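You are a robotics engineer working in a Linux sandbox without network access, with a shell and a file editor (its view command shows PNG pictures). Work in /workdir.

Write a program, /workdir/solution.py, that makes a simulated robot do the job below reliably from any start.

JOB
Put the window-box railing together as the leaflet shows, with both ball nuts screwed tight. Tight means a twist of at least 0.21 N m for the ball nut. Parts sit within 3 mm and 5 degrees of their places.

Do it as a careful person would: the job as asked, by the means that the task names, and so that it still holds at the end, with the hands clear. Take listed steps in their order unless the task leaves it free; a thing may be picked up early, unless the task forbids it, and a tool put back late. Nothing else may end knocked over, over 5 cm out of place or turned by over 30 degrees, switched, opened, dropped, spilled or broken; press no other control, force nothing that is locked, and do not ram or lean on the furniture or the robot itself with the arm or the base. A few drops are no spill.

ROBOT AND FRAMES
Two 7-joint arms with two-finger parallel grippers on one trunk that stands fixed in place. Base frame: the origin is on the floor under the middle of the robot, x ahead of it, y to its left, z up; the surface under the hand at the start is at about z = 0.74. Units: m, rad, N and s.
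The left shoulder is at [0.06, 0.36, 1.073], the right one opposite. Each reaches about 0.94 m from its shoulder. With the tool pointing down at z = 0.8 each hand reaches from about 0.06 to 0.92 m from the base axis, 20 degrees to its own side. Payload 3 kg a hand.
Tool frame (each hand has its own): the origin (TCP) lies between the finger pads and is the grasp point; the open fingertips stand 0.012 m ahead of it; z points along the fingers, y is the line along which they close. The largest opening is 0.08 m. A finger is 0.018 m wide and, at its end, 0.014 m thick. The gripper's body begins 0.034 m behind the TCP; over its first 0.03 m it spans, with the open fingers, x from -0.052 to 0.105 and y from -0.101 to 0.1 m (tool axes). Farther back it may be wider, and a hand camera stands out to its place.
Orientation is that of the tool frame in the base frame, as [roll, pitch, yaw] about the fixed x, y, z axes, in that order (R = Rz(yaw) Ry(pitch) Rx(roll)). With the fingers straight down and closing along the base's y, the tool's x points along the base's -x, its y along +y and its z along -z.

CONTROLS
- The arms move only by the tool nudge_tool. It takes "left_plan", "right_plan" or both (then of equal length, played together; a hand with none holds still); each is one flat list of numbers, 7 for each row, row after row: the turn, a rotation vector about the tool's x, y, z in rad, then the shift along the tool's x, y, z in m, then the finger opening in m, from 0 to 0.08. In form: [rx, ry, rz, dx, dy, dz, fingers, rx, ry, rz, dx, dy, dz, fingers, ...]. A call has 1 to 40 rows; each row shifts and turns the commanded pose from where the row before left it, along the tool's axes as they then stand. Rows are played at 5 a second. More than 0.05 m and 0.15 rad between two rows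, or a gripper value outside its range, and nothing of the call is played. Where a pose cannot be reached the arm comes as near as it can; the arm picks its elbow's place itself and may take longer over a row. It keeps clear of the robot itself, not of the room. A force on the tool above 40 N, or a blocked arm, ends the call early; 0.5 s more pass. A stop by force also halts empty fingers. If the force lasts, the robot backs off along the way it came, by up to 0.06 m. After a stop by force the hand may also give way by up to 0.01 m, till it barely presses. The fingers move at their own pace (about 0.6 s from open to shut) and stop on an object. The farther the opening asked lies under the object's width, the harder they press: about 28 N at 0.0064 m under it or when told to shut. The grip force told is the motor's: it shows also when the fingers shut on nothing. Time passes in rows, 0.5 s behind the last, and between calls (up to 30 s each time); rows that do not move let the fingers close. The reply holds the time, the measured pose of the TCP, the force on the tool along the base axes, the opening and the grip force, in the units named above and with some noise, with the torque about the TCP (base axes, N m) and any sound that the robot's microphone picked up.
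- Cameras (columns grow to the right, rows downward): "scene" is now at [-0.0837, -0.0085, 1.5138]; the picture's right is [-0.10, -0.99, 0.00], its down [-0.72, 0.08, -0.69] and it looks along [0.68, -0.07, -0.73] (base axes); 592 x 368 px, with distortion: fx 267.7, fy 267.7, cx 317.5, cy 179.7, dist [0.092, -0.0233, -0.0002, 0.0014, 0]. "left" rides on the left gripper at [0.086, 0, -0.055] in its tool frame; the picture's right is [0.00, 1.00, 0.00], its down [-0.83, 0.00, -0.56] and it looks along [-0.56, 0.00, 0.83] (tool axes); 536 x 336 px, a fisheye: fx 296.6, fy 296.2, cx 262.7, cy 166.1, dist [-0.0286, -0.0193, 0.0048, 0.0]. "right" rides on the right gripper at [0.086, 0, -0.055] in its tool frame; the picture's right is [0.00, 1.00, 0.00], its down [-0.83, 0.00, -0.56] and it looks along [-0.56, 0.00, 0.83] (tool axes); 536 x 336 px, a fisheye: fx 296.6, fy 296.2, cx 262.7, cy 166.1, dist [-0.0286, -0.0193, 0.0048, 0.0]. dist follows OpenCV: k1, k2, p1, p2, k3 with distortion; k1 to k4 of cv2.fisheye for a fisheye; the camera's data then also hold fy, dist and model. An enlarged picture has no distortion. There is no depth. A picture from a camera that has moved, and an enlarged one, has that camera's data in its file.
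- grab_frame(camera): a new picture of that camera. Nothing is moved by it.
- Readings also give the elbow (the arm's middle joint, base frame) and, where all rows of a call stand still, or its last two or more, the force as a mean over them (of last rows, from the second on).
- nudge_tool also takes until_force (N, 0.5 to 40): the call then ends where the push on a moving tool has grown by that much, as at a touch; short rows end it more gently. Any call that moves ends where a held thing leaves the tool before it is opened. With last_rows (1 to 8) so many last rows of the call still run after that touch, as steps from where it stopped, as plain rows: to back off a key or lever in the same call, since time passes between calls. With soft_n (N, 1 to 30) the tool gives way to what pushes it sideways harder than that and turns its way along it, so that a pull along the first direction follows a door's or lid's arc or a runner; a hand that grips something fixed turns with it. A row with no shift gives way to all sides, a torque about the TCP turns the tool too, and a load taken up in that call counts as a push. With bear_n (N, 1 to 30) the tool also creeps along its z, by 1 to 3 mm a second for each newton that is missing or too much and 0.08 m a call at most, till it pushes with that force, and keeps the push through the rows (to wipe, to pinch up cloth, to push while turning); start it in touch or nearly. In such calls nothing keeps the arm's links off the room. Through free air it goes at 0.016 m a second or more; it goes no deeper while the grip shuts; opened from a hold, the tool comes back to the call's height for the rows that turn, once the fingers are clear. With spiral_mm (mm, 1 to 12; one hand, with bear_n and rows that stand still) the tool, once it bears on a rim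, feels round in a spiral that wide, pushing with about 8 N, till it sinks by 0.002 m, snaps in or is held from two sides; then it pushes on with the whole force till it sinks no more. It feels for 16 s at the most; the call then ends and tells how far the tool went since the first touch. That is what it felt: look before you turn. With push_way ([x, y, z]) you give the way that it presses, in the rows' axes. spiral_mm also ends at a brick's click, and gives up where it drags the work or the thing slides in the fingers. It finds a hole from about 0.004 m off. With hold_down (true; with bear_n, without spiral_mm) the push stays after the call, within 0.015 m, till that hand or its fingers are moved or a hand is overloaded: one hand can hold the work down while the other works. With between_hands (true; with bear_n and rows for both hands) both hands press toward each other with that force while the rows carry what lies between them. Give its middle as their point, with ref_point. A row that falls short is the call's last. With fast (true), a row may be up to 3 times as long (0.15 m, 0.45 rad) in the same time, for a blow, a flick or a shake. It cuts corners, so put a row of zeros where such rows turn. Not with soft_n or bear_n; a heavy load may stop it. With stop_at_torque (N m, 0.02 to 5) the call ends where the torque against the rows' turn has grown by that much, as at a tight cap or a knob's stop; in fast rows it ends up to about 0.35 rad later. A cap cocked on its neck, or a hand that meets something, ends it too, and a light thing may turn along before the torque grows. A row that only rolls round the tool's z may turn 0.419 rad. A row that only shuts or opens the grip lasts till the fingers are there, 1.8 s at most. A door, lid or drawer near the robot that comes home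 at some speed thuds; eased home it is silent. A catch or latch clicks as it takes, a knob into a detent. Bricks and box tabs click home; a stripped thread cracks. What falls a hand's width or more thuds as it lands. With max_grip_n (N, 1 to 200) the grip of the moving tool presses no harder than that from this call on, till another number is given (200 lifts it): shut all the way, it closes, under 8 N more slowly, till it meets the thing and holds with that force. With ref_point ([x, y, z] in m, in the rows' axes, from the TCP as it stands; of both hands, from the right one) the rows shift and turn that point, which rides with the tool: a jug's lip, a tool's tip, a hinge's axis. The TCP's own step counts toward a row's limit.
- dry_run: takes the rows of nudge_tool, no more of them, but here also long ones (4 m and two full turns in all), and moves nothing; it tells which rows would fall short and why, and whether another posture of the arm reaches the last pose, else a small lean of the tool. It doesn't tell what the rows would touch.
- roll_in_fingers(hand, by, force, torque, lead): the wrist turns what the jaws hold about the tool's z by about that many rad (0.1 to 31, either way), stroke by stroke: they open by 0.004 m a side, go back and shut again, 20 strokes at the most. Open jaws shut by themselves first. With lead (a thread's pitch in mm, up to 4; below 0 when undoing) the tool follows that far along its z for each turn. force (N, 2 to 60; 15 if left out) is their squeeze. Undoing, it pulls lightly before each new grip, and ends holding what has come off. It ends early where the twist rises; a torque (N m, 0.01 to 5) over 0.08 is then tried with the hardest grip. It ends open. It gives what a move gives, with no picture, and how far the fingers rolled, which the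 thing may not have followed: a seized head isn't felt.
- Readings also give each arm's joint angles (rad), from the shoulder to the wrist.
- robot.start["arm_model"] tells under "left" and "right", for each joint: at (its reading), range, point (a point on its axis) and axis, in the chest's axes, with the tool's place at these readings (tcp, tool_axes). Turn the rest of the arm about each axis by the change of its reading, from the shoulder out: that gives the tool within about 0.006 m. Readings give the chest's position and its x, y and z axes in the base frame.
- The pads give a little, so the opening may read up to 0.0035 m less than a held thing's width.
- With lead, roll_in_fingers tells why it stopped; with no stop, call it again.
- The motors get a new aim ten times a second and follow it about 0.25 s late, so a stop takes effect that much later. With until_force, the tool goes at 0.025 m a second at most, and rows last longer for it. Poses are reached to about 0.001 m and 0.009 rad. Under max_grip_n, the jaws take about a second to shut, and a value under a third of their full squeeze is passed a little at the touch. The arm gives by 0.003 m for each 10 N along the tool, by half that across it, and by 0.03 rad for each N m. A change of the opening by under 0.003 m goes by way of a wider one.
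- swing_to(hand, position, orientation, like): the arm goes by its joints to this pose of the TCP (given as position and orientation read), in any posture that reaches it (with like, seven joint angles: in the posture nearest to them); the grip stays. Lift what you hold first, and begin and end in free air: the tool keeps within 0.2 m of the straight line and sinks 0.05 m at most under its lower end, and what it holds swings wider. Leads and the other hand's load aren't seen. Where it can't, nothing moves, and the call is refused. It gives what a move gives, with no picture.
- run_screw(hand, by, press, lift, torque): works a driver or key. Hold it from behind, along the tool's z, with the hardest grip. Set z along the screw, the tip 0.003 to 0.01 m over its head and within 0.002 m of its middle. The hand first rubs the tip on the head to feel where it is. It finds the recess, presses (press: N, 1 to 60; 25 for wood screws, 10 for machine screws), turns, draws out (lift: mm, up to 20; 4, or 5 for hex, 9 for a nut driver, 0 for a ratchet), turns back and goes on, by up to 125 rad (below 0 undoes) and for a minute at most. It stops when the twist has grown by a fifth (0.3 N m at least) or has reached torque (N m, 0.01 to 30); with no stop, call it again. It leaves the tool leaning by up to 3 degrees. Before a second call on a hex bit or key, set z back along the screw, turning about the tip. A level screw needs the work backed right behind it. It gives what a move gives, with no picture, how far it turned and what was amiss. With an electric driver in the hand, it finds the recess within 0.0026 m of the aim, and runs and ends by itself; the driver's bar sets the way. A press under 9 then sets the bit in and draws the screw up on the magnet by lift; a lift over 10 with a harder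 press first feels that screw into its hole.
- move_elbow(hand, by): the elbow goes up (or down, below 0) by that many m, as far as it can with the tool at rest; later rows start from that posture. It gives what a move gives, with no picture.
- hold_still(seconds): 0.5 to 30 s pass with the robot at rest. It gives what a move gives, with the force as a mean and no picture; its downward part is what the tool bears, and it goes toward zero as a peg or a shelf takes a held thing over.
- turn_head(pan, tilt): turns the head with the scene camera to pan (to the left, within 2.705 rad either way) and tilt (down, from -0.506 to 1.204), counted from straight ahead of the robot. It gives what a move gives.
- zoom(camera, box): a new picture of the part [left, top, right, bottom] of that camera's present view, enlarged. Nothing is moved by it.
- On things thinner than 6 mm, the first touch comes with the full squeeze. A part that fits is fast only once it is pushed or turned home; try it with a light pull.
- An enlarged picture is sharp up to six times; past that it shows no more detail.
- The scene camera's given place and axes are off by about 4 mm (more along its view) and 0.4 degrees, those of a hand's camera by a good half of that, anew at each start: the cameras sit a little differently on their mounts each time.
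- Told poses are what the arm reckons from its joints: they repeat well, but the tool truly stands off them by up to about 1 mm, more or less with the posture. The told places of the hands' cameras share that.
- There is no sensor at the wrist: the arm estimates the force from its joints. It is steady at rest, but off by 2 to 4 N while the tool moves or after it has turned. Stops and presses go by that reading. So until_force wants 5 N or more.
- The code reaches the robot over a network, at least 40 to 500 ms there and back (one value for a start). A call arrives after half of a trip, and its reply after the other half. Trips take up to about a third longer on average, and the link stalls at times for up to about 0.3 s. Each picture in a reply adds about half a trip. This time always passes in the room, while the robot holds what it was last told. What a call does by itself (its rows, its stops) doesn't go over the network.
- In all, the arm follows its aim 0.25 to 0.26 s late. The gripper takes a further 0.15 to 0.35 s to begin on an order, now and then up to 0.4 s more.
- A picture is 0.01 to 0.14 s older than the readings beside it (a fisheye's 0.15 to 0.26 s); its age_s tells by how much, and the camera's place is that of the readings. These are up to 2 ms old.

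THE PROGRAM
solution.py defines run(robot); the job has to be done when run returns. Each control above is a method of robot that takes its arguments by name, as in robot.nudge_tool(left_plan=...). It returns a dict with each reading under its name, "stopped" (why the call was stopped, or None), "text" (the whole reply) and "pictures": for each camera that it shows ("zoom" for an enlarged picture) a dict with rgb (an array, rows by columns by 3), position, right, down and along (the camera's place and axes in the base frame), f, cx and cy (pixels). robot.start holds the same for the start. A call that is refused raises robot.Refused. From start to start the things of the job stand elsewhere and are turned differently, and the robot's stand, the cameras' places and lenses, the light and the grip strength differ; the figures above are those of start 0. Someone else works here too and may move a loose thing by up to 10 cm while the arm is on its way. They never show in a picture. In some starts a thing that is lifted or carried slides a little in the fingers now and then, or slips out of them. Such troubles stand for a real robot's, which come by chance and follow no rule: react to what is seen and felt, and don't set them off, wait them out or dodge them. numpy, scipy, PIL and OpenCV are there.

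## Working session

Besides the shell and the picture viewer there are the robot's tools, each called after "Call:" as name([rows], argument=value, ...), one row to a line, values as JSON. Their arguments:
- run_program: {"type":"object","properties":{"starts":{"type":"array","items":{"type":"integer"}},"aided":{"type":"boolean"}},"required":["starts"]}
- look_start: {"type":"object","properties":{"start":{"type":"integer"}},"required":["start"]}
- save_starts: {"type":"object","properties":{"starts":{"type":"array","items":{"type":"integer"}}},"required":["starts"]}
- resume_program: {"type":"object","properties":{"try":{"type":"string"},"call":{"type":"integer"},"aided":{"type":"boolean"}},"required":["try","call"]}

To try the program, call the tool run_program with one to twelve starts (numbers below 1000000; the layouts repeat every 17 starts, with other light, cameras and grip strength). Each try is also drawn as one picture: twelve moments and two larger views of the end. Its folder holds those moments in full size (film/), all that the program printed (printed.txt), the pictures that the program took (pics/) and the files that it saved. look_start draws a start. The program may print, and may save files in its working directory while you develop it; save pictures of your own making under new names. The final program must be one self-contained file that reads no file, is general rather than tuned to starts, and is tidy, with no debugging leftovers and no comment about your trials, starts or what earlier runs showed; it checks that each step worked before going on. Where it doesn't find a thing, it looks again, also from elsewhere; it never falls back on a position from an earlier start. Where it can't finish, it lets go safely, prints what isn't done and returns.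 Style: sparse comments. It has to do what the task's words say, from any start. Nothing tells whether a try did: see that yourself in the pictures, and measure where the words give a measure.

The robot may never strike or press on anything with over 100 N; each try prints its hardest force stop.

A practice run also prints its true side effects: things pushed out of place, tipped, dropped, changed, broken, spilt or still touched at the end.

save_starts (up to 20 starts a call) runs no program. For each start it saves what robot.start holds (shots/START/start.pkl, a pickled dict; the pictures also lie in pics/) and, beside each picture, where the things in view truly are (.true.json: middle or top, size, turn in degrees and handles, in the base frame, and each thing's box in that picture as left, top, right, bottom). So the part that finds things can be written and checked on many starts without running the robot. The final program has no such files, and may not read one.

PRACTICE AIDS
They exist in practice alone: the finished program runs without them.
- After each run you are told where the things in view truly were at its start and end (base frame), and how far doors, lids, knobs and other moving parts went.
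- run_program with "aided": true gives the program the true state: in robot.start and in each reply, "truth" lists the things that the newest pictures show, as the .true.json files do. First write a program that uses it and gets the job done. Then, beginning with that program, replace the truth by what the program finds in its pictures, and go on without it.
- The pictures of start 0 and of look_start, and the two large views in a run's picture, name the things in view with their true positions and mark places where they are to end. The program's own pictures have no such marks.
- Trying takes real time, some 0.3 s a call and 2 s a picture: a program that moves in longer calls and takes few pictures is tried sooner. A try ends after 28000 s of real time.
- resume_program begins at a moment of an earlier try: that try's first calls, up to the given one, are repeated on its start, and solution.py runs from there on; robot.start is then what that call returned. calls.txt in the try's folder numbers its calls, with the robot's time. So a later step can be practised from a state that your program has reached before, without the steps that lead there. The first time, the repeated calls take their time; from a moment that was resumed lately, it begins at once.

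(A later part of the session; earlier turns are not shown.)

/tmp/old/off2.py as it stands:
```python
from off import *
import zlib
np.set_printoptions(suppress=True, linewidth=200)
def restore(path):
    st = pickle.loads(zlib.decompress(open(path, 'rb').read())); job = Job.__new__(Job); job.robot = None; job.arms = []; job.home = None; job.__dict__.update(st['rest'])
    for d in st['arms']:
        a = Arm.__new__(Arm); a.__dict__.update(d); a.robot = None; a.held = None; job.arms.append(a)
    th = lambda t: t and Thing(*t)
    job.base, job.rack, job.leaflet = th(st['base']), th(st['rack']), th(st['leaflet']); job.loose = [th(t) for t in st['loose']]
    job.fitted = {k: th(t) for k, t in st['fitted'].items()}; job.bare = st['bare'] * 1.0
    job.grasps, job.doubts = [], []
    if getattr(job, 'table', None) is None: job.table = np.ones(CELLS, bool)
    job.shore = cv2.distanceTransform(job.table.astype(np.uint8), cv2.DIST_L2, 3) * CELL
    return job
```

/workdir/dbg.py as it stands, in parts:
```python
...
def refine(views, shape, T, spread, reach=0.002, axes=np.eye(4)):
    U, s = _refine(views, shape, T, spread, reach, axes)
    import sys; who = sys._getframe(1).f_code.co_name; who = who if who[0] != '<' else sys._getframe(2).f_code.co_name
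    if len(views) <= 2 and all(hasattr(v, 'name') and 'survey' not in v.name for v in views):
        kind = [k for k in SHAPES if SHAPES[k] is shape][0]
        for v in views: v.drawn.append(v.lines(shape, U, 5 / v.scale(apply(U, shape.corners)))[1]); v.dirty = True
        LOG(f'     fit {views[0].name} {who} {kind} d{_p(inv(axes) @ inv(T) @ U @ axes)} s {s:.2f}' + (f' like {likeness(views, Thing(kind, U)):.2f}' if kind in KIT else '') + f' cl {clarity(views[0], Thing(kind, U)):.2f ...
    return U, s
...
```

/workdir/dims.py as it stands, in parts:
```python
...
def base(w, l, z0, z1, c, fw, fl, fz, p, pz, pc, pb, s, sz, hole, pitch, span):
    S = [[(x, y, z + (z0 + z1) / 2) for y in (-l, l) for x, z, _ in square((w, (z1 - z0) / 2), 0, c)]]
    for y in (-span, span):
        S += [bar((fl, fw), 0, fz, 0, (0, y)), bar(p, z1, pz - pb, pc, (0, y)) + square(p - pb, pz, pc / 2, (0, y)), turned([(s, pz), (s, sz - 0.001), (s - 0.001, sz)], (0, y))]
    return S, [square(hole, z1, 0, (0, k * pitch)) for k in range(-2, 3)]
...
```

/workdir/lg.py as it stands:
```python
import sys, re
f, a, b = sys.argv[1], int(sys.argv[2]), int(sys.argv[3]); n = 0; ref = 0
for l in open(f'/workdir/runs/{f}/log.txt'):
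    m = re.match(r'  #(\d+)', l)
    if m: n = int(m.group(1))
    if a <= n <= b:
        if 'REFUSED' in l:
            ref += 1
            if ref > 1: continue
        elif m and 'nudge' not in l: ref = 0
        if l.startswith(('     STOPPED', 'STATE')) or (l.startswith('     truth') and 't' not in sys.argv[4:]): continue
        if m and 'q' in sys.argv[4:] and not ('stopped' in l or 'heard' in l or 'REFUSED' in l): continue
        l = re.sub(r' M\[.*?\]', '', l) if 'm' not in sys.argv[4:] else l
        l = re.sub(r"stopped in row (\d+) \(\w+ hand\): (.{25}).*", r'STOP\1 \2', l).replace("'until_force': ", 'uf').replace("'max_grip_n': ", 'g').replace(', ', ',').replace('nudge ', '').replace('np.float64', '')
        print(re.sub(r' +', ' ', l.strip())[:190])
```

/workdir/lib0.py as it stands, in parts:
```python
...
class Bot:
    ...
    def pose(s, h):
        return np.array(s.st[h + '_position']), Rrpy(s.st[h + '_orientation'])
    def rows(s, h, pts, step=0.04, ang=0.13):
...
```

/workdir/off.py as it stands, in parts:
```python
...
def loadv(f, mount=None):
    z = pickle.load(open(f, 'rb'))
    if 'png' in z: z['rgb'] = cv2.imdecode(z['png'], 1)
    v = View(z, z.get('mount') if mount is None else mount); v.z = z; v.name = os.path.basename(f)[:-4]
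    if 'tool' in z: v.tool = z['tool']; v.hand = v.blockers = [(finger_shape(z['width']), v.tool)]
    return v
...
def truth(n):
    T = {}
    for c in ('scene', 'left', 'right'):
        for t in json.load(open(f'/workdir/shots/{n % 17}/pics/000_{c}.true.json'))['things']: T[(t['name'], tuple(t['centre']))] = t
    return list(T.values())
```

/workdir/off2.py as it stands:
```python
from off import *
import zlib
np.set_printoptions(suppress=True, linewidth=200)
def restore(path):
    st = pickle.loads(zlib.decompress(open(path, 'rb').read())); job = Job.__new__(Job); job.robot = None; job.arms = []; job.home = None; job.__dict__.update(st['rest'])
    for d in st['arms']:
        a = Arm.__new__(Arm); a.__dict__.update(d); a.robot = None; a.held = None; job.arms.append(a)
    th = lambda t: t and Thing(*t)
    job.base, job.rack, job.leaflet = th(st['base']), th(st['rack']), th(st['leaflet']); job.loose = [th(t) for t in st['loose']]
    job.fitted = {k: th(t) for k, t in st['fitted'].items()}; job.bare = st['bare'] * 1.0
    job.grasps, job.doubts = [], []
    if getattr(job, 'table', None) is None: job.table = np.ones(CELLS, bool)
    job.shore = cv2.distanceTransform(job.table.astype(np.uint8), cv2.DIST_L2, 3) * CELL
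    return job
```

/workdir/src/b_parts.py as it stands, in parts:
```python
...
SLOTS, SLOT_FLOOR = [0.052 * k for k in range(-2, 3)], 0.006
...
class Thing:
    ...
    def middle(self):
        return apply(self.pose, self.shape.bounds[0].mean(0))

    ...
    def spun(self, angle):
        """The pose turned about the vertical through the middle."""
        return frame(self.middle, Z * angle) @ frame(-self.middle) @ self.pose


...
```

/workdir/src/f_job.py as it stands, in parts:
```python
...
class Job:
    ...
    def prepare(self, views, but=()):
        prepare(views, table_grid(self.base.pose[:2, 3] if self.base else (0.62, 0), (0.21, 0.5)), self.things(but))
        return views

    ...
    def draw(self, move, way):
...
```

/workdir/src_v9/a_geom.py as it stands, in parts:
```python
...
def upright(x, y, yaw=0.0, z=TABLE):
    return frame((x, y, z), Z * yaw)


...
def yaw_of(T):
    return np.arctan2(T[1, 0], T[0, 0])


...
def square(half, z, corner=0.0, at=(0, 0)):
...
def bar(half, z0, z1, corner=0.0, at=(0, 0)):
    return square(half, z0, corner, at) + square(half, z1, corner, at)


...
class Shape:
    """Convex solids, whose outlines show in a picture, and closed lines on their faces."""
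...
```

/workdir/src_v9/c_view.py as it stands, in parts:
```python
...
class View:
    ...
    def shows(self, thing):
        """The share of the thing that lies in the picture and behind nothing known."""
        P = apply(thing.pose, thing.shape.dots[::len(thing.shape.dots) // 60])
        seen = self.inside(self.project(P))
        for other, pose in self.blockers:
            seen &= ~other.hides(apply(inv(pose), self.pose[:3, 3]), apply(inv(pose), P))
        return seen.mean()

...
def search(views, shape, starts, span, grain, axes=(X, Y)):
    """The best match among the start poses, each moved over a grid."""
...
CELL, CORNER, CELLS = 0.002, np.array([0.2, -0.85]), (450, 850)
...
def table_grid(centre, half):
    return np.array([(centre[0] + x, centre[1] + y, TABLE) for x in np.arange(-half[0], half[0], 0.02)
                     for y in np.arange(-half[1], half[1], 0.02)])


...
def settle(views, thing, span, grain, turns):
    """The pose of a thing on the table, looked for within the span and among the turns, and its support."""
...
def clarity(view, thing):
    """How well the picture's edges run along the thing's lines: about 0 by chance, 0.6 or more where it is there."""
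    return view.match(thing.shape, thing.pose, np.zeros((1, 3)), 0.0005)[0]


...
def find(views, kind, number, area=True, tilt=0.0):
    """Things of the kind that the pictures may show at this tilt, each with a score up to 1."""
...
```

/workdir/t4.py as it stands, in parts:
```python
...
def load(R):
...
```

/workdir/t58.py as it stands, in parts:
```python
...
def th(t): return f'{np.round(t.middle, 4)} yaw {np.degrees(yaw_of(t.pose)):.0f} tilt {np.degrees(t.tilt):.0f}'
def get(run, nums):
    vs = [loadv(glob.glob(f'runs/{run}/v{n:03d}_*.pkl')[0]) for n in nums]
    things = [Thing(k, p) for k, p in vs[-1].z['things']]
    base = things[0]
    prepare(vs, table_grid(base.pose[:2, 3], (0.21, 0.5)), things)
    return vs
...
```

```bash
cd /workdir && cat > t60.py <<'EOF'
from off2 import *
for f in sys.argv[1:]:
    job = restore(f); print(f, job.rack.pose[:3, 3].round(4), np.degrees(yaw_of(job.rack.pose)).round(1), 'table rows', np.flatnonzero(job.table.any(1))[[0, -1]] * CELL + CORNER[0], np.flatnonzero(job.table.any(0))[[0, -1]] * CELL + CORNER[1])
EOF
python3 t60.py runs/041_start70/s0189.state runs/041_start70/s0206.state runs/041_start70/s0220.state runs/041_start70/s0247.state; ls runs/043_start70/*.jpg | sed -n '18,45p' | tr '\n' ' '; cat mz.py
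```

```text
runs/041_start70/s0189.state [0.5629 0.2838 0.74  ] -12.4 table rows [0.35  1.098] [-0.652  0.55 ]
runs/041_start70/s0206.state [0.5629 0.2838 0.74  ] -12.4 table rows [0.35  1.098] [-0.652  0.55 ]
runs/041_start70/s0220.state [0.5657 0.2829 0.74  ] -12.4 table rows [0.35  1.098] [-0.652  0.55 ]
runs/041_start70/s0247.state [0.5657 0.2829 0.74  ] -12.4 table rows [0.35  1.098] [-0.652  0.55 ]
runs/043_start70/v072_survey_view.jpg runs/043_start70/v073_survey_view.jpg runs/043_start70/v074_survey_view.jpg runs/043_start70/v075_survey_view.jpg runs/043_start70/v076_survey_view.jpg runs/043_start70/v077_survey_view.jpg runs/043_start70/v078_survey_view.jpg runs/043_start70/v079_survey_view.jpg runs/043_start70/v080_inspect.jpg runs/043_start70/v081_inspect.jpg runs/043_start70/v082_inspect.jpg runs/043_start70/v083_inspect.jpg runs/043_start70/v084_inspect.jpg runs/043_start70/v085_inspect.jpg runs/043_start70/v086_survey_view.jpg runs/043_start70/v087_survey_view.jpg runs/043_start70/v088_survey_view.jpg runs/043_start70/v089_survey_view.jpg runs/043_start70/v090_survey_view.jpg runs/043_start70/v091_inspect.jpg runs/043_start70/v092_inspect.jpg runs/043_start70/v093_survey_view.jpg runs/043_start70/v094_inspect.jpg runs/043_start70/v095_inspect.jpg runs/043_start70/v096_inspect.jpg runs/043_start70/v097_inspect.jpg runs/043_start70/v098_survey_view.jpg runs/043_start70/v099_inspect.jpg import sys, pickle, numpy as np, cv2, glob
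from PIL import Image
def mont(files, out, cols=3, size=536, gam=0.7):
    ims=[]
    for f in files:
        im = pickle.load(open(f,'rb'))['rgb'] if f.endswith('pkl') else np.array(Image.open(f).convert('RGB'))
        im=(255*(im/255.)**gam).astype(np.uint8)
        s=size/max(im.shape[:2])
        if abs(s-1)>1e-3: im=cv2.resize(im,None,fx=s,fy=s,interpolation=cv2.INTER_AREA if s<1 else cv2.INTER_CUBIC)
        ims.append((f,im))
    H=max(i.shape[0] for f,i in ims); out_=[]
    for f,im in ims:
        c=np.zeros((H,size,3),np.uint8); c[:im.shape[0],:im.shape[1]]=im[:H,:size]
        cv2.putText(c,f.split('/')[-1][:-4],(4,14),0,0.5,(255,255,0),1); out_.append(c)
    while len(out_)%cols: out_.append(out_[0]*0)
    Image.fromarray(np.vstack([np.hstack(out_[i:i+cols]) for i in range(0,len(out_),cols)])).save(out)
if __name__=='__main__':
    mont(sys.argv[4:], sys.argv[1], int(sys.argv[2]), int(sys.argv[3]))
```

```bash
cd /workdir && python3 mz.py m.png 3 480 runs/043_start70/v0{74,75,76,77,90,91}_*.jpg; python3 lg.py 043_start70 351 353 m | cut -c1-220; sed -n '/put_back/,+3p' runs/043_start70/log.txt | head; sed -n '351,356p' runs/043_start70/calls.txt | cut -c1-200
```

```text
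#351 773.4 r 6 p[0.6008,0.0627,0.9998] w0.0116 F[1.1,0.7,-3.8] M[-0.08,0.15,-0.14] q[-0.1,1.4,0.1,1.3,0.6]
TROUBLE a picket does not go on
recover
put_back
set_down
#352 778.7 r 21 p[0.4563,0.2741,0.9861] w0.0116 F[2.2,-0.8,0.1] M[-0.04,0.51,0.1] q[0.2,1.0,-0.3,1.4,-0.6]
#353 779.5 r 1 p[0.4559,0.2746,0.98] w0.0116 F[2.4,-0.9,9.1] M[0.01,0.29,0.1] q[0.2,1.0,-0.3,1.4,-0.6]
put_back
set_down
  #352 778.7 nudge r 21  p[0.4563, 0.2741, 0.9861] w0.0116 F[2.2, -0.8, 0.1] M[-0.04, 0.51, 0.1] q[0.2, 1.0, -0.3, 1.4, -0.6] 
  #353 779.5 nudge r 1  p[0.4559, 0.2746, 0.98] w0.0116 F[2.4, -0.9, 9.1] M[0.01, 0.29, 0.1] q[0.2, 1.0, -0.3, 1.4, -0.6] 
351 773.4 s nudge_tool
352 778.7 s nudge_tool
353 779.5 s nudge_tool
354 780.6 s nudge_tool
355 781.7 s nudge_tool
356 783.5 s nudge_tool
```

View /workdir/m.png

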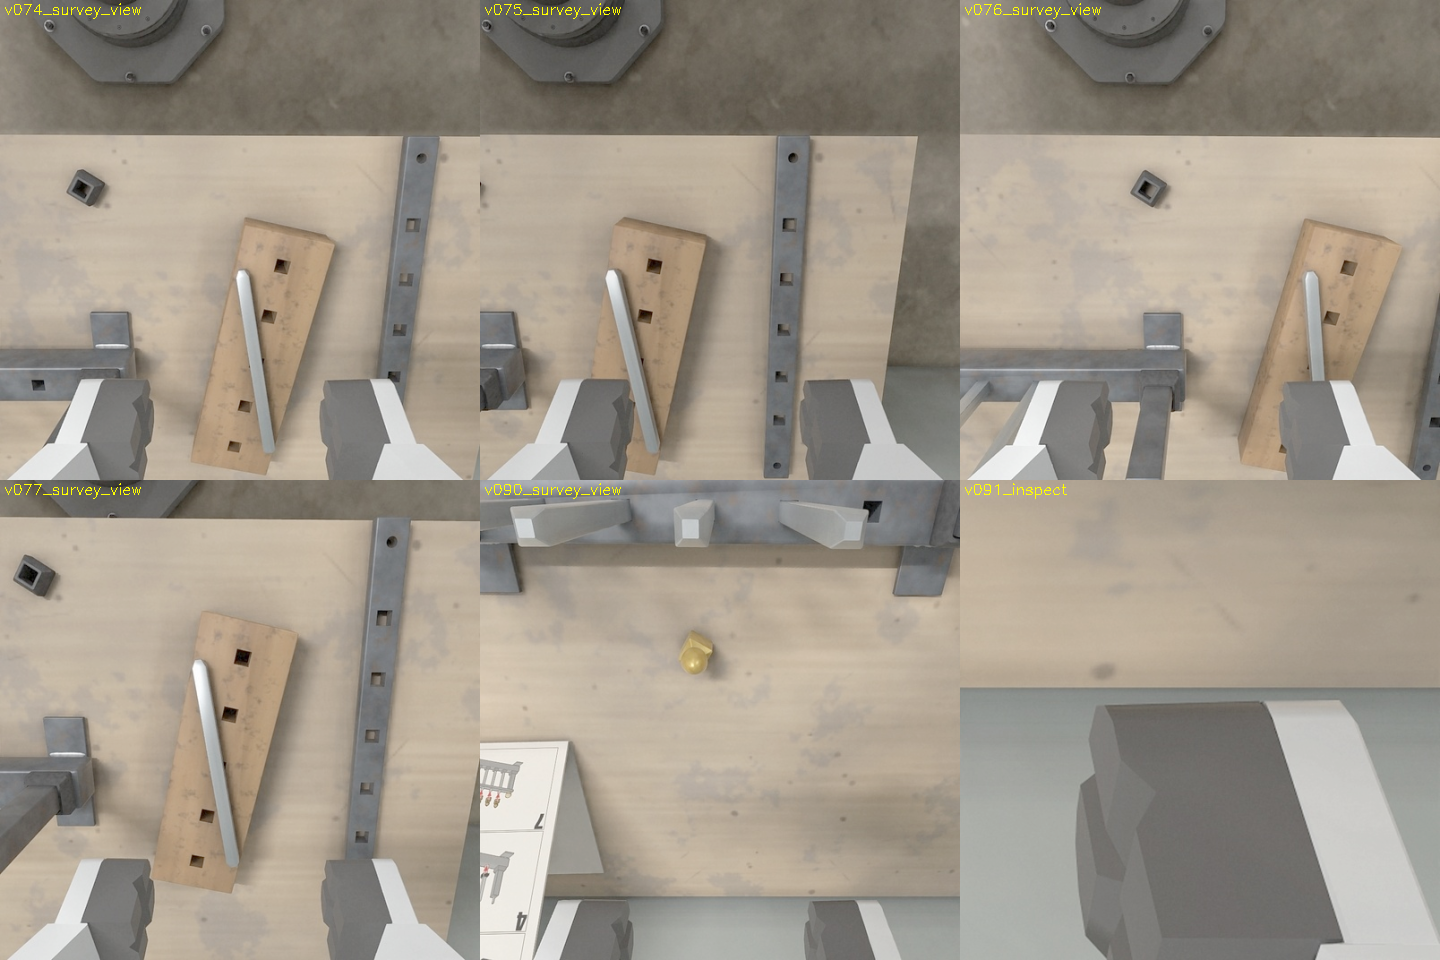

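```bash
cd /workdir && cat > t61.py <<'EOF'
from off2 import *
job = restore('runs/041_start70/s0247.state'); z = pickle.load(open('runs/043_start70/v071_sight.pkl', 'rb'))
print(z['grip'].round(3)); print([(k, p[:3, 3].round(3), np.degrees(yaw_of(p)).round()) for k, p in z['things'] if k in ('rack', 'picket')])
z = pickle.load(open('runs/043_start70/v072_survey_view.pkl', 'rb'))
print([(k, p[:3, 3].round(3), np.degrees(yaw_of(p)).round()) for k, p in z['things'] if k in ('rack', 'picket')])
EOF
python3 t61.py;  python3 lg.py 043_start70 247 300 q | cut -c1-160
```

```text
[[-0.    -0.991  0.133 -0.014]
 [-1.     0.     0.002 -0.   ]
 [-0.002 -0.133 -0.991  0.19 ]
 [ 0.     0.     0.     1.   ]]
[('rack', array([0.561, 0.278, 0.74 ]), np.float64(9.0)), ('picket', array([0.591, 0.062, 0.81 ]), np.float64(-90.0)), ('picket', array([ 0.59 , -0.162,  0.748]), np.float64(0.0)), ('picket', array([ 0.59 , -0.106,  0.749]), np.float64(0.0)), ('picket', array([ 0.59 , -0.05 ,  0.749]), np.float64(-0.0)), ('picket', array([0.59 , 0.006, 0.748]), np.float64(0.0))]
[('rack', array([0.561, 0.278, 0.74 ]), np.float64(9.0)), ('picket', array([0.458, 0.262, 0.746]), np.float64(9.0)), ('picket', array([ 0.59 , -0.162,  0.748]), np.float64(0.0)), ('picket', array([ 0.59 , -0.106,  0.749]), np.float64(0.0)), ('picket', array([ 0.59 , -0.05 ,  0.749]), np.float64(-0.0)), ('picket', array([0.59 , 0.006, 0.748]), np.float64(0.0))]
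fit v055_aim settle picket collar d[0.3,-0.2,-0.0,-0.0,-0.0,61.3] s 0.64 like 0.75 cl 0.52
#252 519.6 r 3 {uf8} p[0.5164,-0.1193,0.7638] w0.0796 F[-1.1,0.2,1.1] q[-0.1,2.4,-0.2,0.1,0.5] ["STOP3 the force on the tool cha
#253 520.6 r 1 {uf8} p[0.5164,-0.1193,0.7636] w0.0796 F[-2.8,-2.1,2.6] q[-0.1,2.4,-0.2,0.1,0.5] ["STOP1 the force on the tool cha
TROUBLE the grasp missed a picket collar
recover
look_round
inspect picket collar [ 0.5197 -0.1379 0.7484] yaw 67 tilt 0
fit v057_inspect settle picket collar d[-0.1,-0.1,-0.0,0.0,-0.0,-13.4] s 0.98 like 0.76 cl 0.88
fit v057_inspect settle picket collar d[-0.4,-0.1,-0.0,-0.0,-0.0,-9.1] s 0.57 like 0.58 cl 0.44
fit v057_inspect settle picket collar d[-0.5,-0.2,-0.0,0.0,-0.0,-13.4] s 0.54 like 0.74 cl 0.57
fit v057_inspect settle picket collar d[0.1,-0.0,-0.0,0.0,-0.0,-11.9] s 0.51 like 0.74 cl 0.78
-> 0.98 picket collar [ 0.5196 -0.138 0.7484] yaw 66 tilt 0 [-0. -0. 1.]
inspect picket [ 0.5239 -0.019 0.745 ] yaw -0 tilt 90
-> 0.63 picket [ 0.5236 -0.0194 0.746 ] yaw -0 tilt 90 [-0. -1. 0.]
missing {}
picket collar [ 0.5196 -0.138 0.7484] yaw 66 tilt 0
picket [ 0.5236 -0.0194 0.746 ] yaw -0 tilt 90
advance picket 0.112
carry picket collar [ 0.5196 -0.138 0.7484] yaw 66 tilt 0 right cost 1.66 open 0.080 hand yaw -159 z [ 0.14 0.05 -0.99] > yaw 0 z [-0.15 -0. -0.99] at [0.395 0.
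take picket collar [ 0.5196 -0.138 0.7484] yaw 66 tilt 0 right cost 1.66 open 0.080 hand yaw -159 z [ 0.14 0.05 -0.99] > yaw 0 z [-0.15 -0. -0.99] at [0.395 0.1
fit v060_aim settle picket collar d[0.5,0.0,-0.0,0.0,-0.0,1.9] s 0.93 like 0.76 cl 0.89
set_down
#272 588.3 r 9 {uf7} p[0.3947,0.115,0.7552] w0.035 F[0.1,-0.3,-0.3] q[0.5,2.0,-0.5,0.6,-1.9] ["STOP9 the force on the tool cha
advance picket 0.112
carry rail [ 0.4519 -0.0122 0.747 ] yaw -1 tilt 0 left cost 0.25 open 0.049 hand yaw 89 z [-0. -0. -1.] > yaw -180 z [ 0. 0. -1.] at [0.545 0.43 0.74 ] rail [0.
take rail [ 0.4519 -0.0122 0.747 ] yaw -1 tilt 0 left cost 0.25 open 0.049 hand yaw 89 z [-0. -0. -1.] > yaw -180 z [ 0. 0. -1.] at [0.545 0.43 0.74 ]
fit v061_aim settle rail d[0.4,-1.0,-0.0,0.0,0.0,0.6] s 0.76 like 0.70 cl 0.87
set_down
#289 665.5 l 9 {uf7} p[0.5449,0.4315,0.7576] w0.0299 F[0.7,-0.7,-2.7] q[-0.1,2.4,0.2,0.3,-0.3] ["STOP9 the force on the tool cha
advance picket 0.112
draw
fit v062_aim aim picket d[0.1,-0.0,0.9,0.0,1.9,0.0] s 0.82 like 0.70 cl 0.60
#299 690.9 r 9 {uf7} p[0.5295,-0.0202,0.7665] w0.05 F[-1.7,-0.3,0.3] q[-0.2,2.2,-0.7,0.1,1.3] ["STOP9 the force on the tool cha
```

```bash
cd /workdir && grep -h "TROUBLE" runs/0{27,28,29,3[0-9],41}_*/log.txt | sort | uniq -c | sort -rn; grep -l "TROUBLE a picket is not where" runs/*/log.txt | tr '\n' ' '; cat > t62.py <<'EOF'
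from t58 import *
job_table = np.ones(CELLS, bool)
for run, nums in [('043_start70', [[56], [63], [72], [73], [72, 73], [74], [74, 75], [74, 75, 76], [77], [78], [79], [86], [87]]), ('041_start70', [[38], [41], [38, 41], [43], [43, 44], [43, 44, 45], list(range(11, 15))])]:
  for ns in nums:
    vs = [loadv(glob.glob(f'runs/{run}/v{n:03d}_*.pkl')[0]) for n in ns]
    things = [Thing(k, p) for k, p in vs[-1].z['things']]
    prepare(vs, table_grid(things[0].pose[:2, 3], (0.21, 0.5)), [t for t in things if t.kind != 'rack'])
    true = Thing('rack', upright(0.5629, 0.2838, np.radians(-12.4)))
    print(run, ns, 'true shows', [round(float(v.shows(true)), 2) for v in vs], 'cl', [round(float(clarity(v, true)), 2) for v in vs], 'supp', round(settle(vs, true, 0.006, 0.003, [0])[1], 2), [(round(float(s), 2), th(t)[:-7], round(float(max(v.shows(t) for v in vs)), 2)) for s, t in find(vs, 'rack', 2)[:1]])
EOF
python3 t62.py
```

```text
     16 TROUBLE a finial slipped out of the fingers
     14 TROUBLE the grasp missed a picket collar
     12 TROUBLE no finial can be reached
     12 TROUBLE a picket slipped out of the fingers
     12 TROUBLE a picket is not where it was
     12 TROUBLE a picket collar slipped out of the fingers
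     10 TROUBLE a post collar slipped out of the fingers
      8 TROUBLE no picket can be reached
      5 TROUBLE the grasp missed a post collar
      4 TROUBLE a finial is not to be found
      4 TROUBLE a ball nut slipped out of the fingers
      2 TROUBLE the grasp missed a ball nut
      2 TROUBLE a rail slipped out of the fingers
      2 TROUBLE a rail does not go on
      1 TROUBLE the place for a picket cannot be made out
      1 TROUBLE the grasp missed a finial
      1 TROUBLE a rail is not where it was
      1 TROUBLE a picket collar is not where it was
      1 TROUBLE a picket cannot be made out in the fingers
      1 TROUBLE a finial cannot be made out in the fingers
runs/020_start0/log.txt runs/020_start12/log.txt runs/020_start4/log.txt runs/020_start5/log.txt runs/020_start8/log.txt runs/020_start9/log.txt runs/022_start4/log.txt runs/025_start4/log.txt runs/027_start23/log.txt runs/027_start25/log.txt runs/027_start28/log.txt runs/028_start48/log.txt runs/028_start49/log.txt runs/031_start38/log.txt runs/041_start70/log.txt runs/041_start72/log.txt 043_start70 [56] true shows [0.0] cl [0.0] supp 0.0 []
043_start70 [63] true shows [0.34] cl [0.3] supp 0.89 [(0.42, '[0.5606 0.2781 0.76  ] yaw 9', 0.49)]
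043_start70 [72] true shows [0.0] cl [0.0] supp 0.0 []
043_start70 [73] true shows [0.36] cl [0.24] supp 0.99 [(0.99, '[0.5685 0.2784 0.76  ] yaw -12', 0.38)]
043_start70 [72, 73] true shows [0.0, 0.36] cl [0.0, 0.24] supp 0.99 [(0.99, '[0.5685 0.2784 0.76  ] yaw -12', 0.38)]
043_start70 [74] true shows [1.0] cl [0.47] supp 0.51 [(0.51, '[0.5655 0.281  0.76  ] yaw -13', 1.0)]
043_start70 [74, 75] true shows [1.0, 0.8] cl [0.47, 0.47] supp 0.52 [(0.56, '[0.5662 0.2829 0.76  ] yaw -12', 1.0)]
043_start70 [74, 75, 76] true shows [1.0, 0.8, 0.79] cl [0.47, 0.47, 0.36] supp 0.54 [(0.45, '[0.5738 0.2811 0.76  ] yaw -12', 1.0)]
043_start70 [77] true shows [1.0] cl [0.37] supp 0.56 [(0.53, '[0.5689 0.2779 0.76  ] yaw -12', 1.0)]
043_start70 [78] true shows [0.82] cl [0.49] supp 0.63 [(0.63, '[0.5657 0.2827 0.76  ] yaw -12', 0.82)]
043_start70 [79] true shows [0.72] cl [0.42] supp 0.68 [(0.43, '[0.5961 0.2724 0.76  ] yaw -12', 0.84)]
043_start70 [86] true shows [0.23] cl [0.28] supp 1.0 [(0.16, '[0.6484 0.2185 0.76  ] yaw 15', 0.51)]
043_start70 [87] true shows [0.57] cl [0.39] supp 0.69 [(0.69, '[0.5702 0.2819 0.76  ] yaw -12', 0.59)]
041_start70 [38] true shows [0.39] cl [0.3] supp 0.99 [(0.27, '[0.617 0.26  0.76 ] yaw 7', 0.52)]
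041_start70 [41] true shows [0.92] cl [0.36] supp 0.44 [(0.6, '[0.5653 0.279  0.76  ] yaw -12', 0.92)]
041_start70 [38, 41] true shows [0.39, 0.92] cl [0.3, 0.36] supp 0.67 [(0.69, '[0.5692 0.2781 0.76  ] yaw -12', 0.93)]
041_start70 [43] true shows [1.0] cl [0.36] supp 0.56 [(0.57, '[0.5657 0.2829 0.76  ] yaw -12', 1.0)]
041_start70 [43, 44] true shows [0.97, 0.92] cl [0.36, 0.34] supp 0.69 [(0.69, '[0.5689 0.2783 0.76  ] yaw -12', 0.97)]
041_start70 [43, 44, 45] true shows [0.97, 0.92, 0.97] cl [0.36, 0.34, 0.45] supp 0.63 [(0.65, '[0.569  0.2783 0.76  ] yaw -12', 0.97)]
041_start70 [11, 12, 13, 14] true shows [0.07, 1.0, 0.7, 0.13] cl [0.29, 0.12, 0.22, 0.18] supp 0.42 [(0.37, '[0.5706 0.2785 0.76  ] yaw -13', 1.0)]
```

```bash
cd /workdir && cat > t63.py <<'EOF'
from t58 import *
vs = get('043_start70', [74, 77]) + get('041_start70', [43, 12])
for v in vs: v.blockers = v.hand
R = Shape([bar((0.1325, 0.0403), 0, 0.04)], [square(0.0067, 0.04, at=(x, 0)) for x in SLOTS])
draw(vs, [(R, upright(0.568, 0.2803, np.radians(-12.4)))], 'm.png', 2, 760, 1.0)
EOF
python3 t63.py; for r in 027_start23 027_start25 027_start28 028_start48 028_start49 031_start38 041_start72; do python3 - <<EOF
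import glob
exec(open('t60.py').read().split('for f')[0])
fs = sorted(glob.glob('runs/$r/s*.state')); o = []
for f in fs:
    try: j = restore(f)
    except Exception as e: print(e); break
    p = (j.rack.pose[:2, 3].round(3).tolist(), float(np.degrees(yaw_of(j.rack.pose)).round()))
    if not o or o[-1] != p: o.append(p)
print('$r', o)
EOF
done
```

```text
027_start23 [([0.597, 0.341], -12.0), ([0.6, 0.34], -12.0), ([0.605, 0.339], -12.0), ([0.6, 0.34], -12.0), ([0.605, 0.339], -12.0), ([0.6, 0.34], -12.0)]
027_start25 [([0.717, 0.234], 2.0), ([0.721, 0.234], 2.0), ([0.721, 0.239], 2.0), ([0.717, 0.234], 2.0), ([0.721, 0.239], 2.0)]
027_start28 [([0.565, 0.347], -15.0), ([0.565, 0.346], -15.0), ([0.565, 0.347], -15.0), ([0.568, 0.342], -15.0)]
028_start48 [([0.55, 0.329], -5.0), ([0.544, 0.331], -6.0)]
028_start49 [([0.689, 0.31], 0.0), ([0.693, 0.31], 0.0), ([0.689, 0.308], -1.0)]
031_start38 [([0.588, 0.417], 30.0), ([0.585, 0.42], 28.0)]
041_start72 [([0.589, 0.417], 30.0), ([0.588, 0.418], 29.0)]
```

View /workdir/m.png

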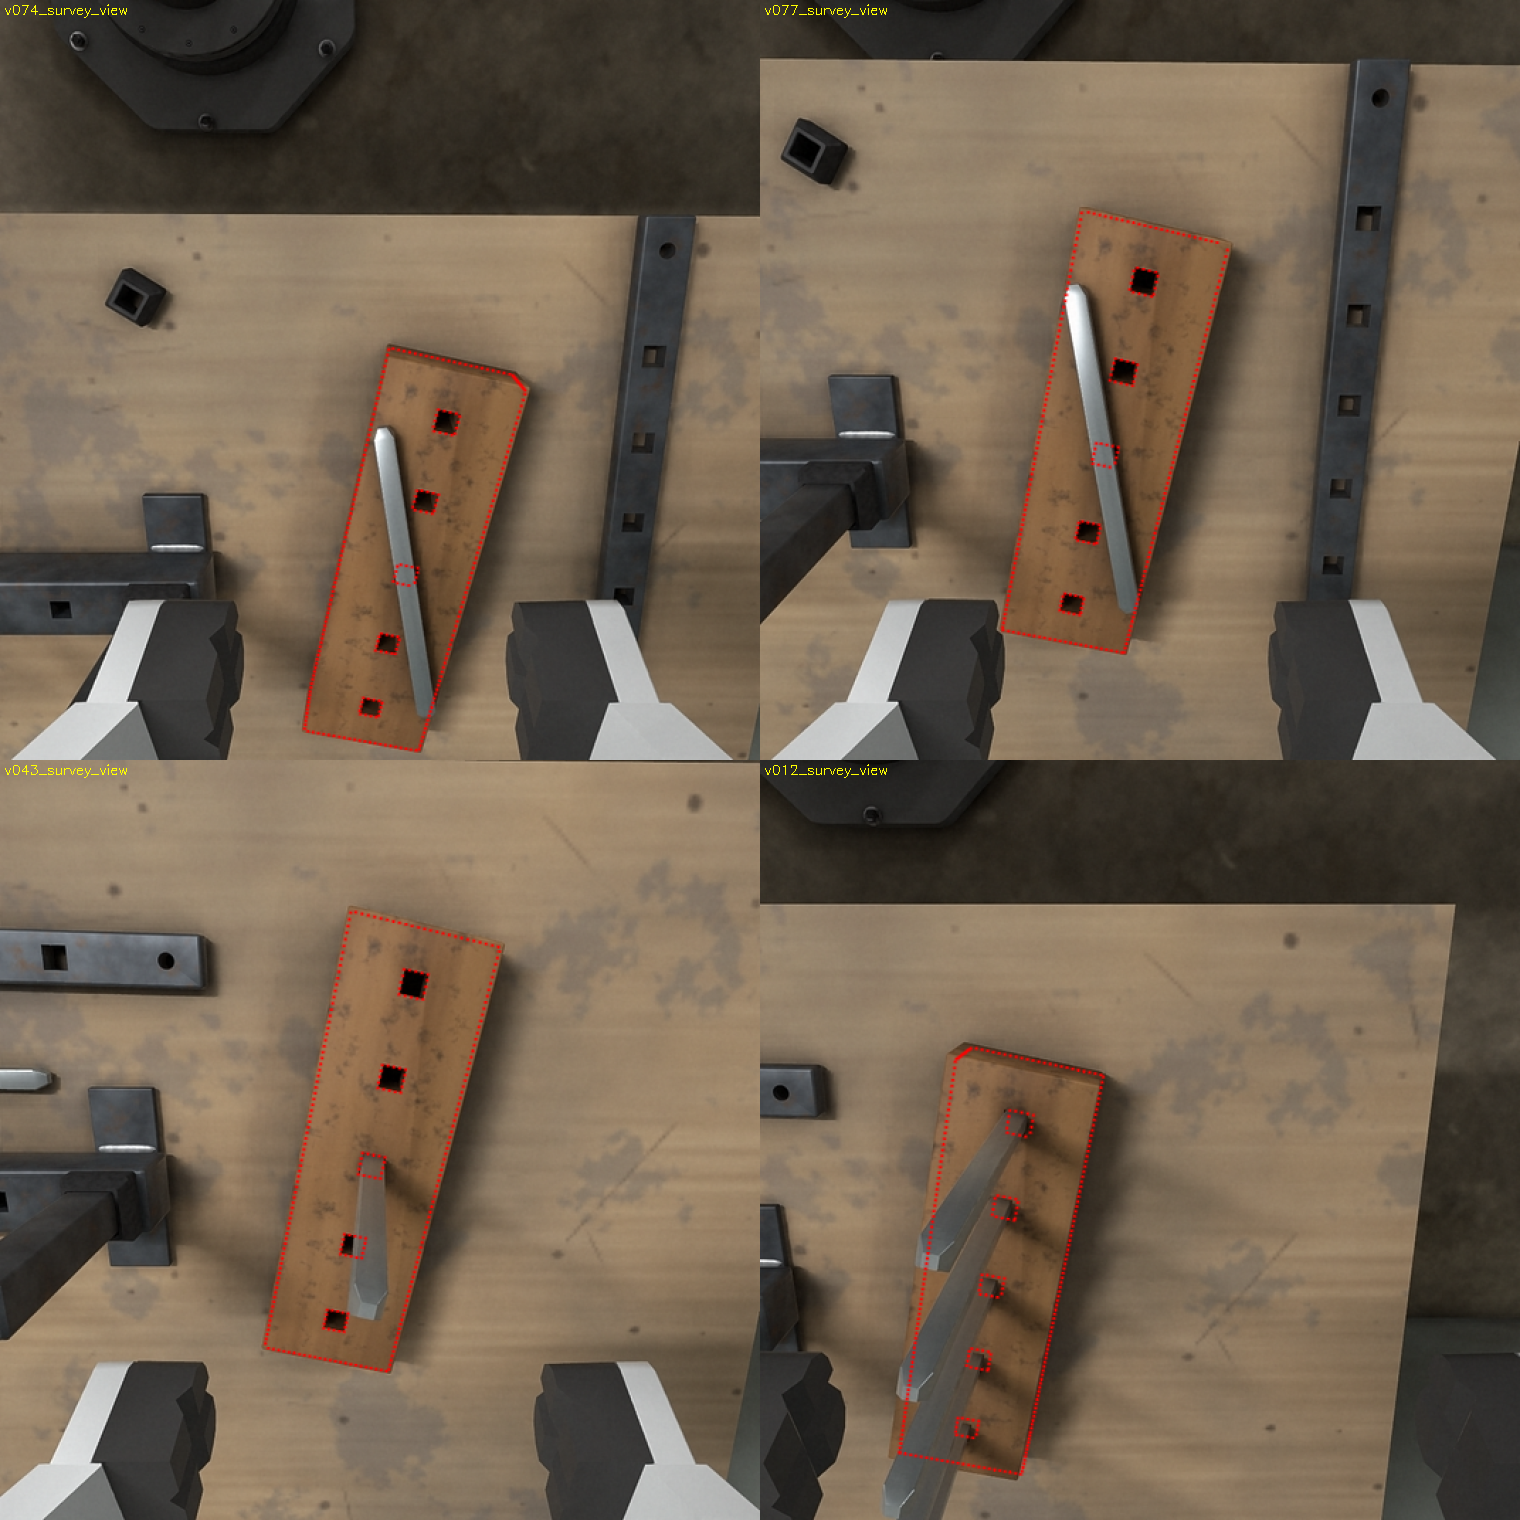

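```bash
cd /workdir && cat > t64.py <<'EOF'
from t58 import *
for run, nums in [('043_start70', [74, 75, 77, 78]), ('041_start70', [41, 43, 44, 45]), ('028_start49', None), ('027_start25', None), ('041_start72', None), ('031_start38', None)]:
    if nums is None:
        nums = [int(f.split('/v')[-1][:3]) for f in sorted(glob.glob(f'runs/{run}/v*_survey_view.pkl'))]; nums = [n for n in nums if n > 20]
    vs = get(run, nums); rack = [Thing(k, p) for k, p in vs[-1].z['things'] if k == 'rack'][0]
    for v in vs: v.blockers = v.hand
    vs = [v for v in vs if v.shows(rack) > 0.7][:4]
    if not vs: continue
    out = []
    for a, b in itertools.product((0.1325, 0.134, 0.135, 0.136, 0.137), (0.0403, 0.0415, 0.0425, 0.0435, 0.045)):
        R = Shape([bar((a, b), 0, 0.04)], [square(0.0067, 0.04, at=(x, 0)) for x in SLOTS])
        T = search(vs, R, [rack.spun(t) for t in (-0.02, 0, 0.02)], 0.009, 0.0015) if run != '043_start70' else upright(0.568, 0.2803, np.radians(-12.4))
        T, s = refine(vs, R, T, (0.003, 0.003, 0, 0, 0, 0.05), 0.003)
        out.append((round(float(s), 2), a, b, T[:2, 3].round(4).tolist()))
    print(run, len(vs), sorted(out)[::-1][:4])
EOF
python3 t64.py
```

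```text
043_start70 4 [(0.91, 0.134, 0.0425, [0.5674, 0.2805]), (0.89, 0.135, 0.0425, [0.5678, 0.2804]), (0.8, 0.136, 0.0425, [0.5687, 0.2802]), (0.78, 0.1325, 0.0425, [0.568, 0.2803])]
041_start70 4 [(0.86, 0.135, 0.0425, [0.5677, 0.2804]), (0.81, 0.134, 0.0425, [0.5677, 0.2804]), (0.76, 0.135, 0.0415, [0.5677, 0.2801]), (0.73, 0.136, 0.0425, [0.5683, 0.2803])]
028_start49 4 [(0.83, 0.135, 0.0425, [0.6912, 0.3102]), (0.82, 0.134, 0.0425, [0.6906, 0.3102]), (0.77, 0.1325, 0.0425, [0.6924, 0.3101]), (0.76, 0.136, 0.0425, [0.6923, 0.3102])]
027_start25 4 [(0.83, 0.135, 0.0425, [0.7188, 0.2364]), (0.76, 0.134, 0.0425, [0.719, 0.2364]), (0.73, 0.136, 0.0425, [0.7199, 0.2365]), (0.71, 0.1325, 0.0425, [0.7191, 0.2365])]
041_start72 1 [(0.84, 0.135, 0.0425, [0.5909, 0.4177]), (0.81, 0.136, 0.0425, [0.5918, 0.4182]), (0.81, 0.134, 0.0425, [0.5902, 0.4173]), (0.78, 0.137, 0.0425, [0.5927, 0.4186])]
031_start38 4 [(0.94, 0.134, 0.0425, [0.5876, 0.4196]), (0.89, 0.135, 0.0425, [0.5882, 0.42]), (0.83, 0.134, 0.0415, [0.5874, 0.4198]), (0.83, 0.1325, 0.0425, [0.5879, 0.4198])]
```

```bash
cd /workdir && python3 t60.py $(for d in runs/041_* runs/031_*; do ls $d/s*.state | head -1; done) | cut -c1-140; cat > t65.py <<'EOF'
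from off2 import *
m = []
for n in range(17):
    m.append(max(t['centre'][0] for t in truth(n)))
print(np.round(m, 2))
EOF
python3 t65.py
```

```text
runs/041_start64/s0065.state [0.6675 0.2841 0.74  ] 22.9 table rows [0.35  1.098] [-0.652  0.55 ]
runs/041_start65/s0064.state [0.5549 0.331  0.74  ] -6.4 table rows [0.276 1.098] [-0.6  0.6]
runs/041_start66/s0064.state [0.6918 0.3115 0.74  ] -1.0 table rows [0.448 1.098] [-0.602  0.6  ]
runs/041_start67/s0064.state [0.5647 0.4534 0.74  ] 5.1 table rows [0.35  1.098] [-0.502  0.7  ]
runs/041_start68/s0064.state [0.7923 0.3504 0.74  ] 0.4 table rows [0.45  1.098] [-0.55   0.648]
runs/041_start69/s0065.state [0.6908 0.2822 0.74  ] 17.8 table rows [0.45  1.098] [-0.65  0.55]
runs/041_start70/s0065.state [0.5629 0.2838 0.74  ] -12.4 table rows [0.35  1.098] [-0.652  0.55 ]
runs/041_start71/s0064.state [0.5705 0.3523 0.74  ] 13.7 table rows [0.352 1.098] [-0.602  0.6  ]
runs/041_start72/s0065.state [0.5893 0.4167 0.74  ] 30.0 table rows [0.4   1.098] [-0.502  0.698]
runs/041_start73/s0064.state [0.6079 0.3478 0.74  ] -12.3 table rows [0.45  1.098] [-0.6  0.6]
runs/031_start38/s0064.state [0.5875 0.4172 0.74  ] 29.9 table rows [0.398 1.098] [-0.502  0.698]
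runs/031_start40/s0064.state [0.6057 0.339  0.74  ] -11.6 table rows [0.35  1.098] [-0.552  0.65 ]
runs/031_start42/s0064.state [0.7162 0.2374 0.74  ] 1.7 table rows [0.4   1.098] [-0.702  0.5  ]
runs/031_start43/s0064.state [0.6107 0.3258 0.74  ] -7.9 table rows [0.398 1.098] [-0.602  0.598]
runs/031_start45/s0064.state [0.5646 0.3478 0.74  ] -14.7 table rows [0.35  1.098] [-0.602  0.6  ]
runs/031_start46/s0064.state [0.7665 0.2589 0.74  ] -19.9 table rows [0.45  1.098] [-0.652  0.55 ]
runs/031_start50/s0064.state [0.5686 0.4568 0.74  ] 5.2 table rows [0.35  1.098] [-0.502  0.698]
runs/031_start51/s0068.state [0.7938 0.3493 0.74  ] 0.7 table rows [0.45  1.098] [-0.552  0.648]
runs/031_start52/s0064.state [0.6923 0.2816 0.74  ] 18.9 table rows [0.45  1.098] [-0.65  0.55]
runs/031_start53/s0064.state [0.563  0.2835 0.74  ] -12.4 table rows [0.35  1.098] [-0.652  0.548]
[0.9  0.82 0.82 0.79 0.8  0.83 0.74 0.74 0.85 0.8  0.74 0.72 0.86 0.77 0.7  0.86 0.75]
```

```bash
cd /workdir && cat > t66.py <<'EOF'
from off2 import *
for d in sorted(glob.glob('runs/041_*') + glob.glob('runs/031_*') + glob.glob('runs/028_*')):
    job = restore(sorted(glob.glob(d + '/s*.state'))[0]); i, j = ((job.base.pose[:2, 3] - CORNER) / CELL).astype(int)
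    m = job.bare[:, j - 250:j + 250].mean(1); rows = np.flatnonzero(np.r_[m[i + 50:], 0] < 0.25); r2 = np.flatnonzero(np.r_[m[i + 50:], 0] < 0.1)
    front = np.flatnonzero(job.table.any(1))[0] * CELL + CORNER[0]
    print(d, 'front', round(front, 3), 'base', job.base.pose[0, 3].round(3), 'far', round((i + 50 + rows[0]) * CELL + CORNER[0], 3), round((i + 50 + r2[0]) * CELL + CORNER[0], 3), 'farthest', max(t.middle[0] for t in job.loose).round(3))
EOF
python3 t66.py
```

```text
runs/028_start34 front 0.45 base 0.691 far 1.1 1.1 farthest 0.901
runs/028_start35 front 0.448 base 0.689 far 1.1 1.1 farthest 0.82
runs/028_start36 front 0.35 base 0.59 far 1.03 1.03 farthest 0.815
runs/028_start37 front 0.35 base 0.59 far 1.03 1.032 farthest 0.787
runs/028_start39 front 0.45 base 0.69 far 1.1 1.1 farthest 0.826
runs/028_start41 front 0.35 base 0.59 far 0.996 1.03 farthest 0.754
runs/028_start44 front 0.4 base 0.64 far 1.05 1.078 farthest 0.734
runs/028_start47 front 0.35 base 0.59 far 1.03 1.03 farthest 0.767
runs/028_start48 front 0.35 base 0.591 far 0.998 1.02 farthest 0.697
runs/028_start49 front 0.45 base 0.691 far 1.1 1.1 farthest 0.865
runs/031_start38 front 0.398 base 0.638 far 1.076 1.078 farthest 0.798
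runs/031_start40 front 0.35 base 0.591 far 1.03 1.032 farthest 0.743
runs/031_start42 front 0.4 base 0.64 far 1.08 1.082 farthest 0.848
runs/031_start43 front 0.398 base 0.639 far 1.05 1.08 farthest 0.794
runs/031_start45 front 0.35 base 0.59 far 0.998 1.016 farthest 0.716
runs/031_start46 front 0.45 base 0.691 far 1.1 1.1 farthest 0.867
runs/031_start50 front 0.35 base 0.59 far 0.996 1.03 farthest 0.753
runs/031_start51 front 0.45 base 0.69 far 1.1 1.1 farthest 0.9
runs/031_start52 front 0.45 base 0.691 far 1.1 1.1 farthest 0.819
runs/031_start53 front 0.35 base 0.59 far 1.028 1.03 farthest 0.815
runs/041_start64 front 0.35 base 0.59 far 1.032 1.032 farthest 0.767
runs/041_start65 front 0.276 base 0.59 far 1.03 1.032 farthest 0.698
runs/041_start66 front 0.448 base 0.69 far 1.1 1.1 farthest 0.865
runs/041_start67 front 0.35 base 0.589 far 0.992 1.028 farthest 0.752
runs/041_start68 front 0.45 base 0.69 far 1.1 1.1 farthest 0.901
runs/041_start69 front 0.45 base 0.69 far 1.1 1.1 farthest 0.819
runs/041_start70 front 0.35 base 0.59 far 1.03 1.03 farthest 0.815
runs/041_start71 front 0.352 base 0.591 far 1.03 1.032 farthest 0.787
runs/041_start72 front 0.4 base 0.64 far 1.07 1.08 farthest 0.798
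runs/041_start73 front 0.45 base 0.691 far 1.1 1.1 farthest 0.826
```

```bash
cd /workdir && cat > t67.py <<'EOF'
from off2 import *
job = restore('runs/041_start65/s0064.state'); i, j = ((job.base.pose[:2, 3] - CORNER) / CELL).astype(int)
print(np.c_[np.arange(30, 90, 3) * CELL + CORNER[0], job.bare[30:90:3, j - 250:j + 250].mean(1)].round(2).tolist())
a = cv2.imread('runs/041_start65/v001_survey_view.jpg'); b = cv2.imread('runs/041_start65/v011_survey_view.jpg')
m = cv2.cvtColor((job.bare * 255).astype(np.uint8), cv2.COLOR_GRAY2BGR)
h = 450; cv2.imwrite('m.png', np.hstack([cv2.resize(x, (x.shape[1] * h // x.shape[0], h)) for x in (m, a, b)]))
EOF
python3 t67.py
```

```text
[[0.26, 0.0], [0.27, 0.0], [0.27, 0.0], [0.28, 0.35], [0.28, 0.35], [0.29, 0.37], [0.3, 0.39], [0.3, 0.36], [0.31, 0.27], [0.31, 0.2], [0.32, 0.22], [0.33, 0.28], [0.33, 0.3], [0.34, 0.3], [0.34, 0.31], [0.35, 0.96], [0.36, 1.0], [0.36, 1.0], [0.37, 1.0], [0.37, 0.98]]
```

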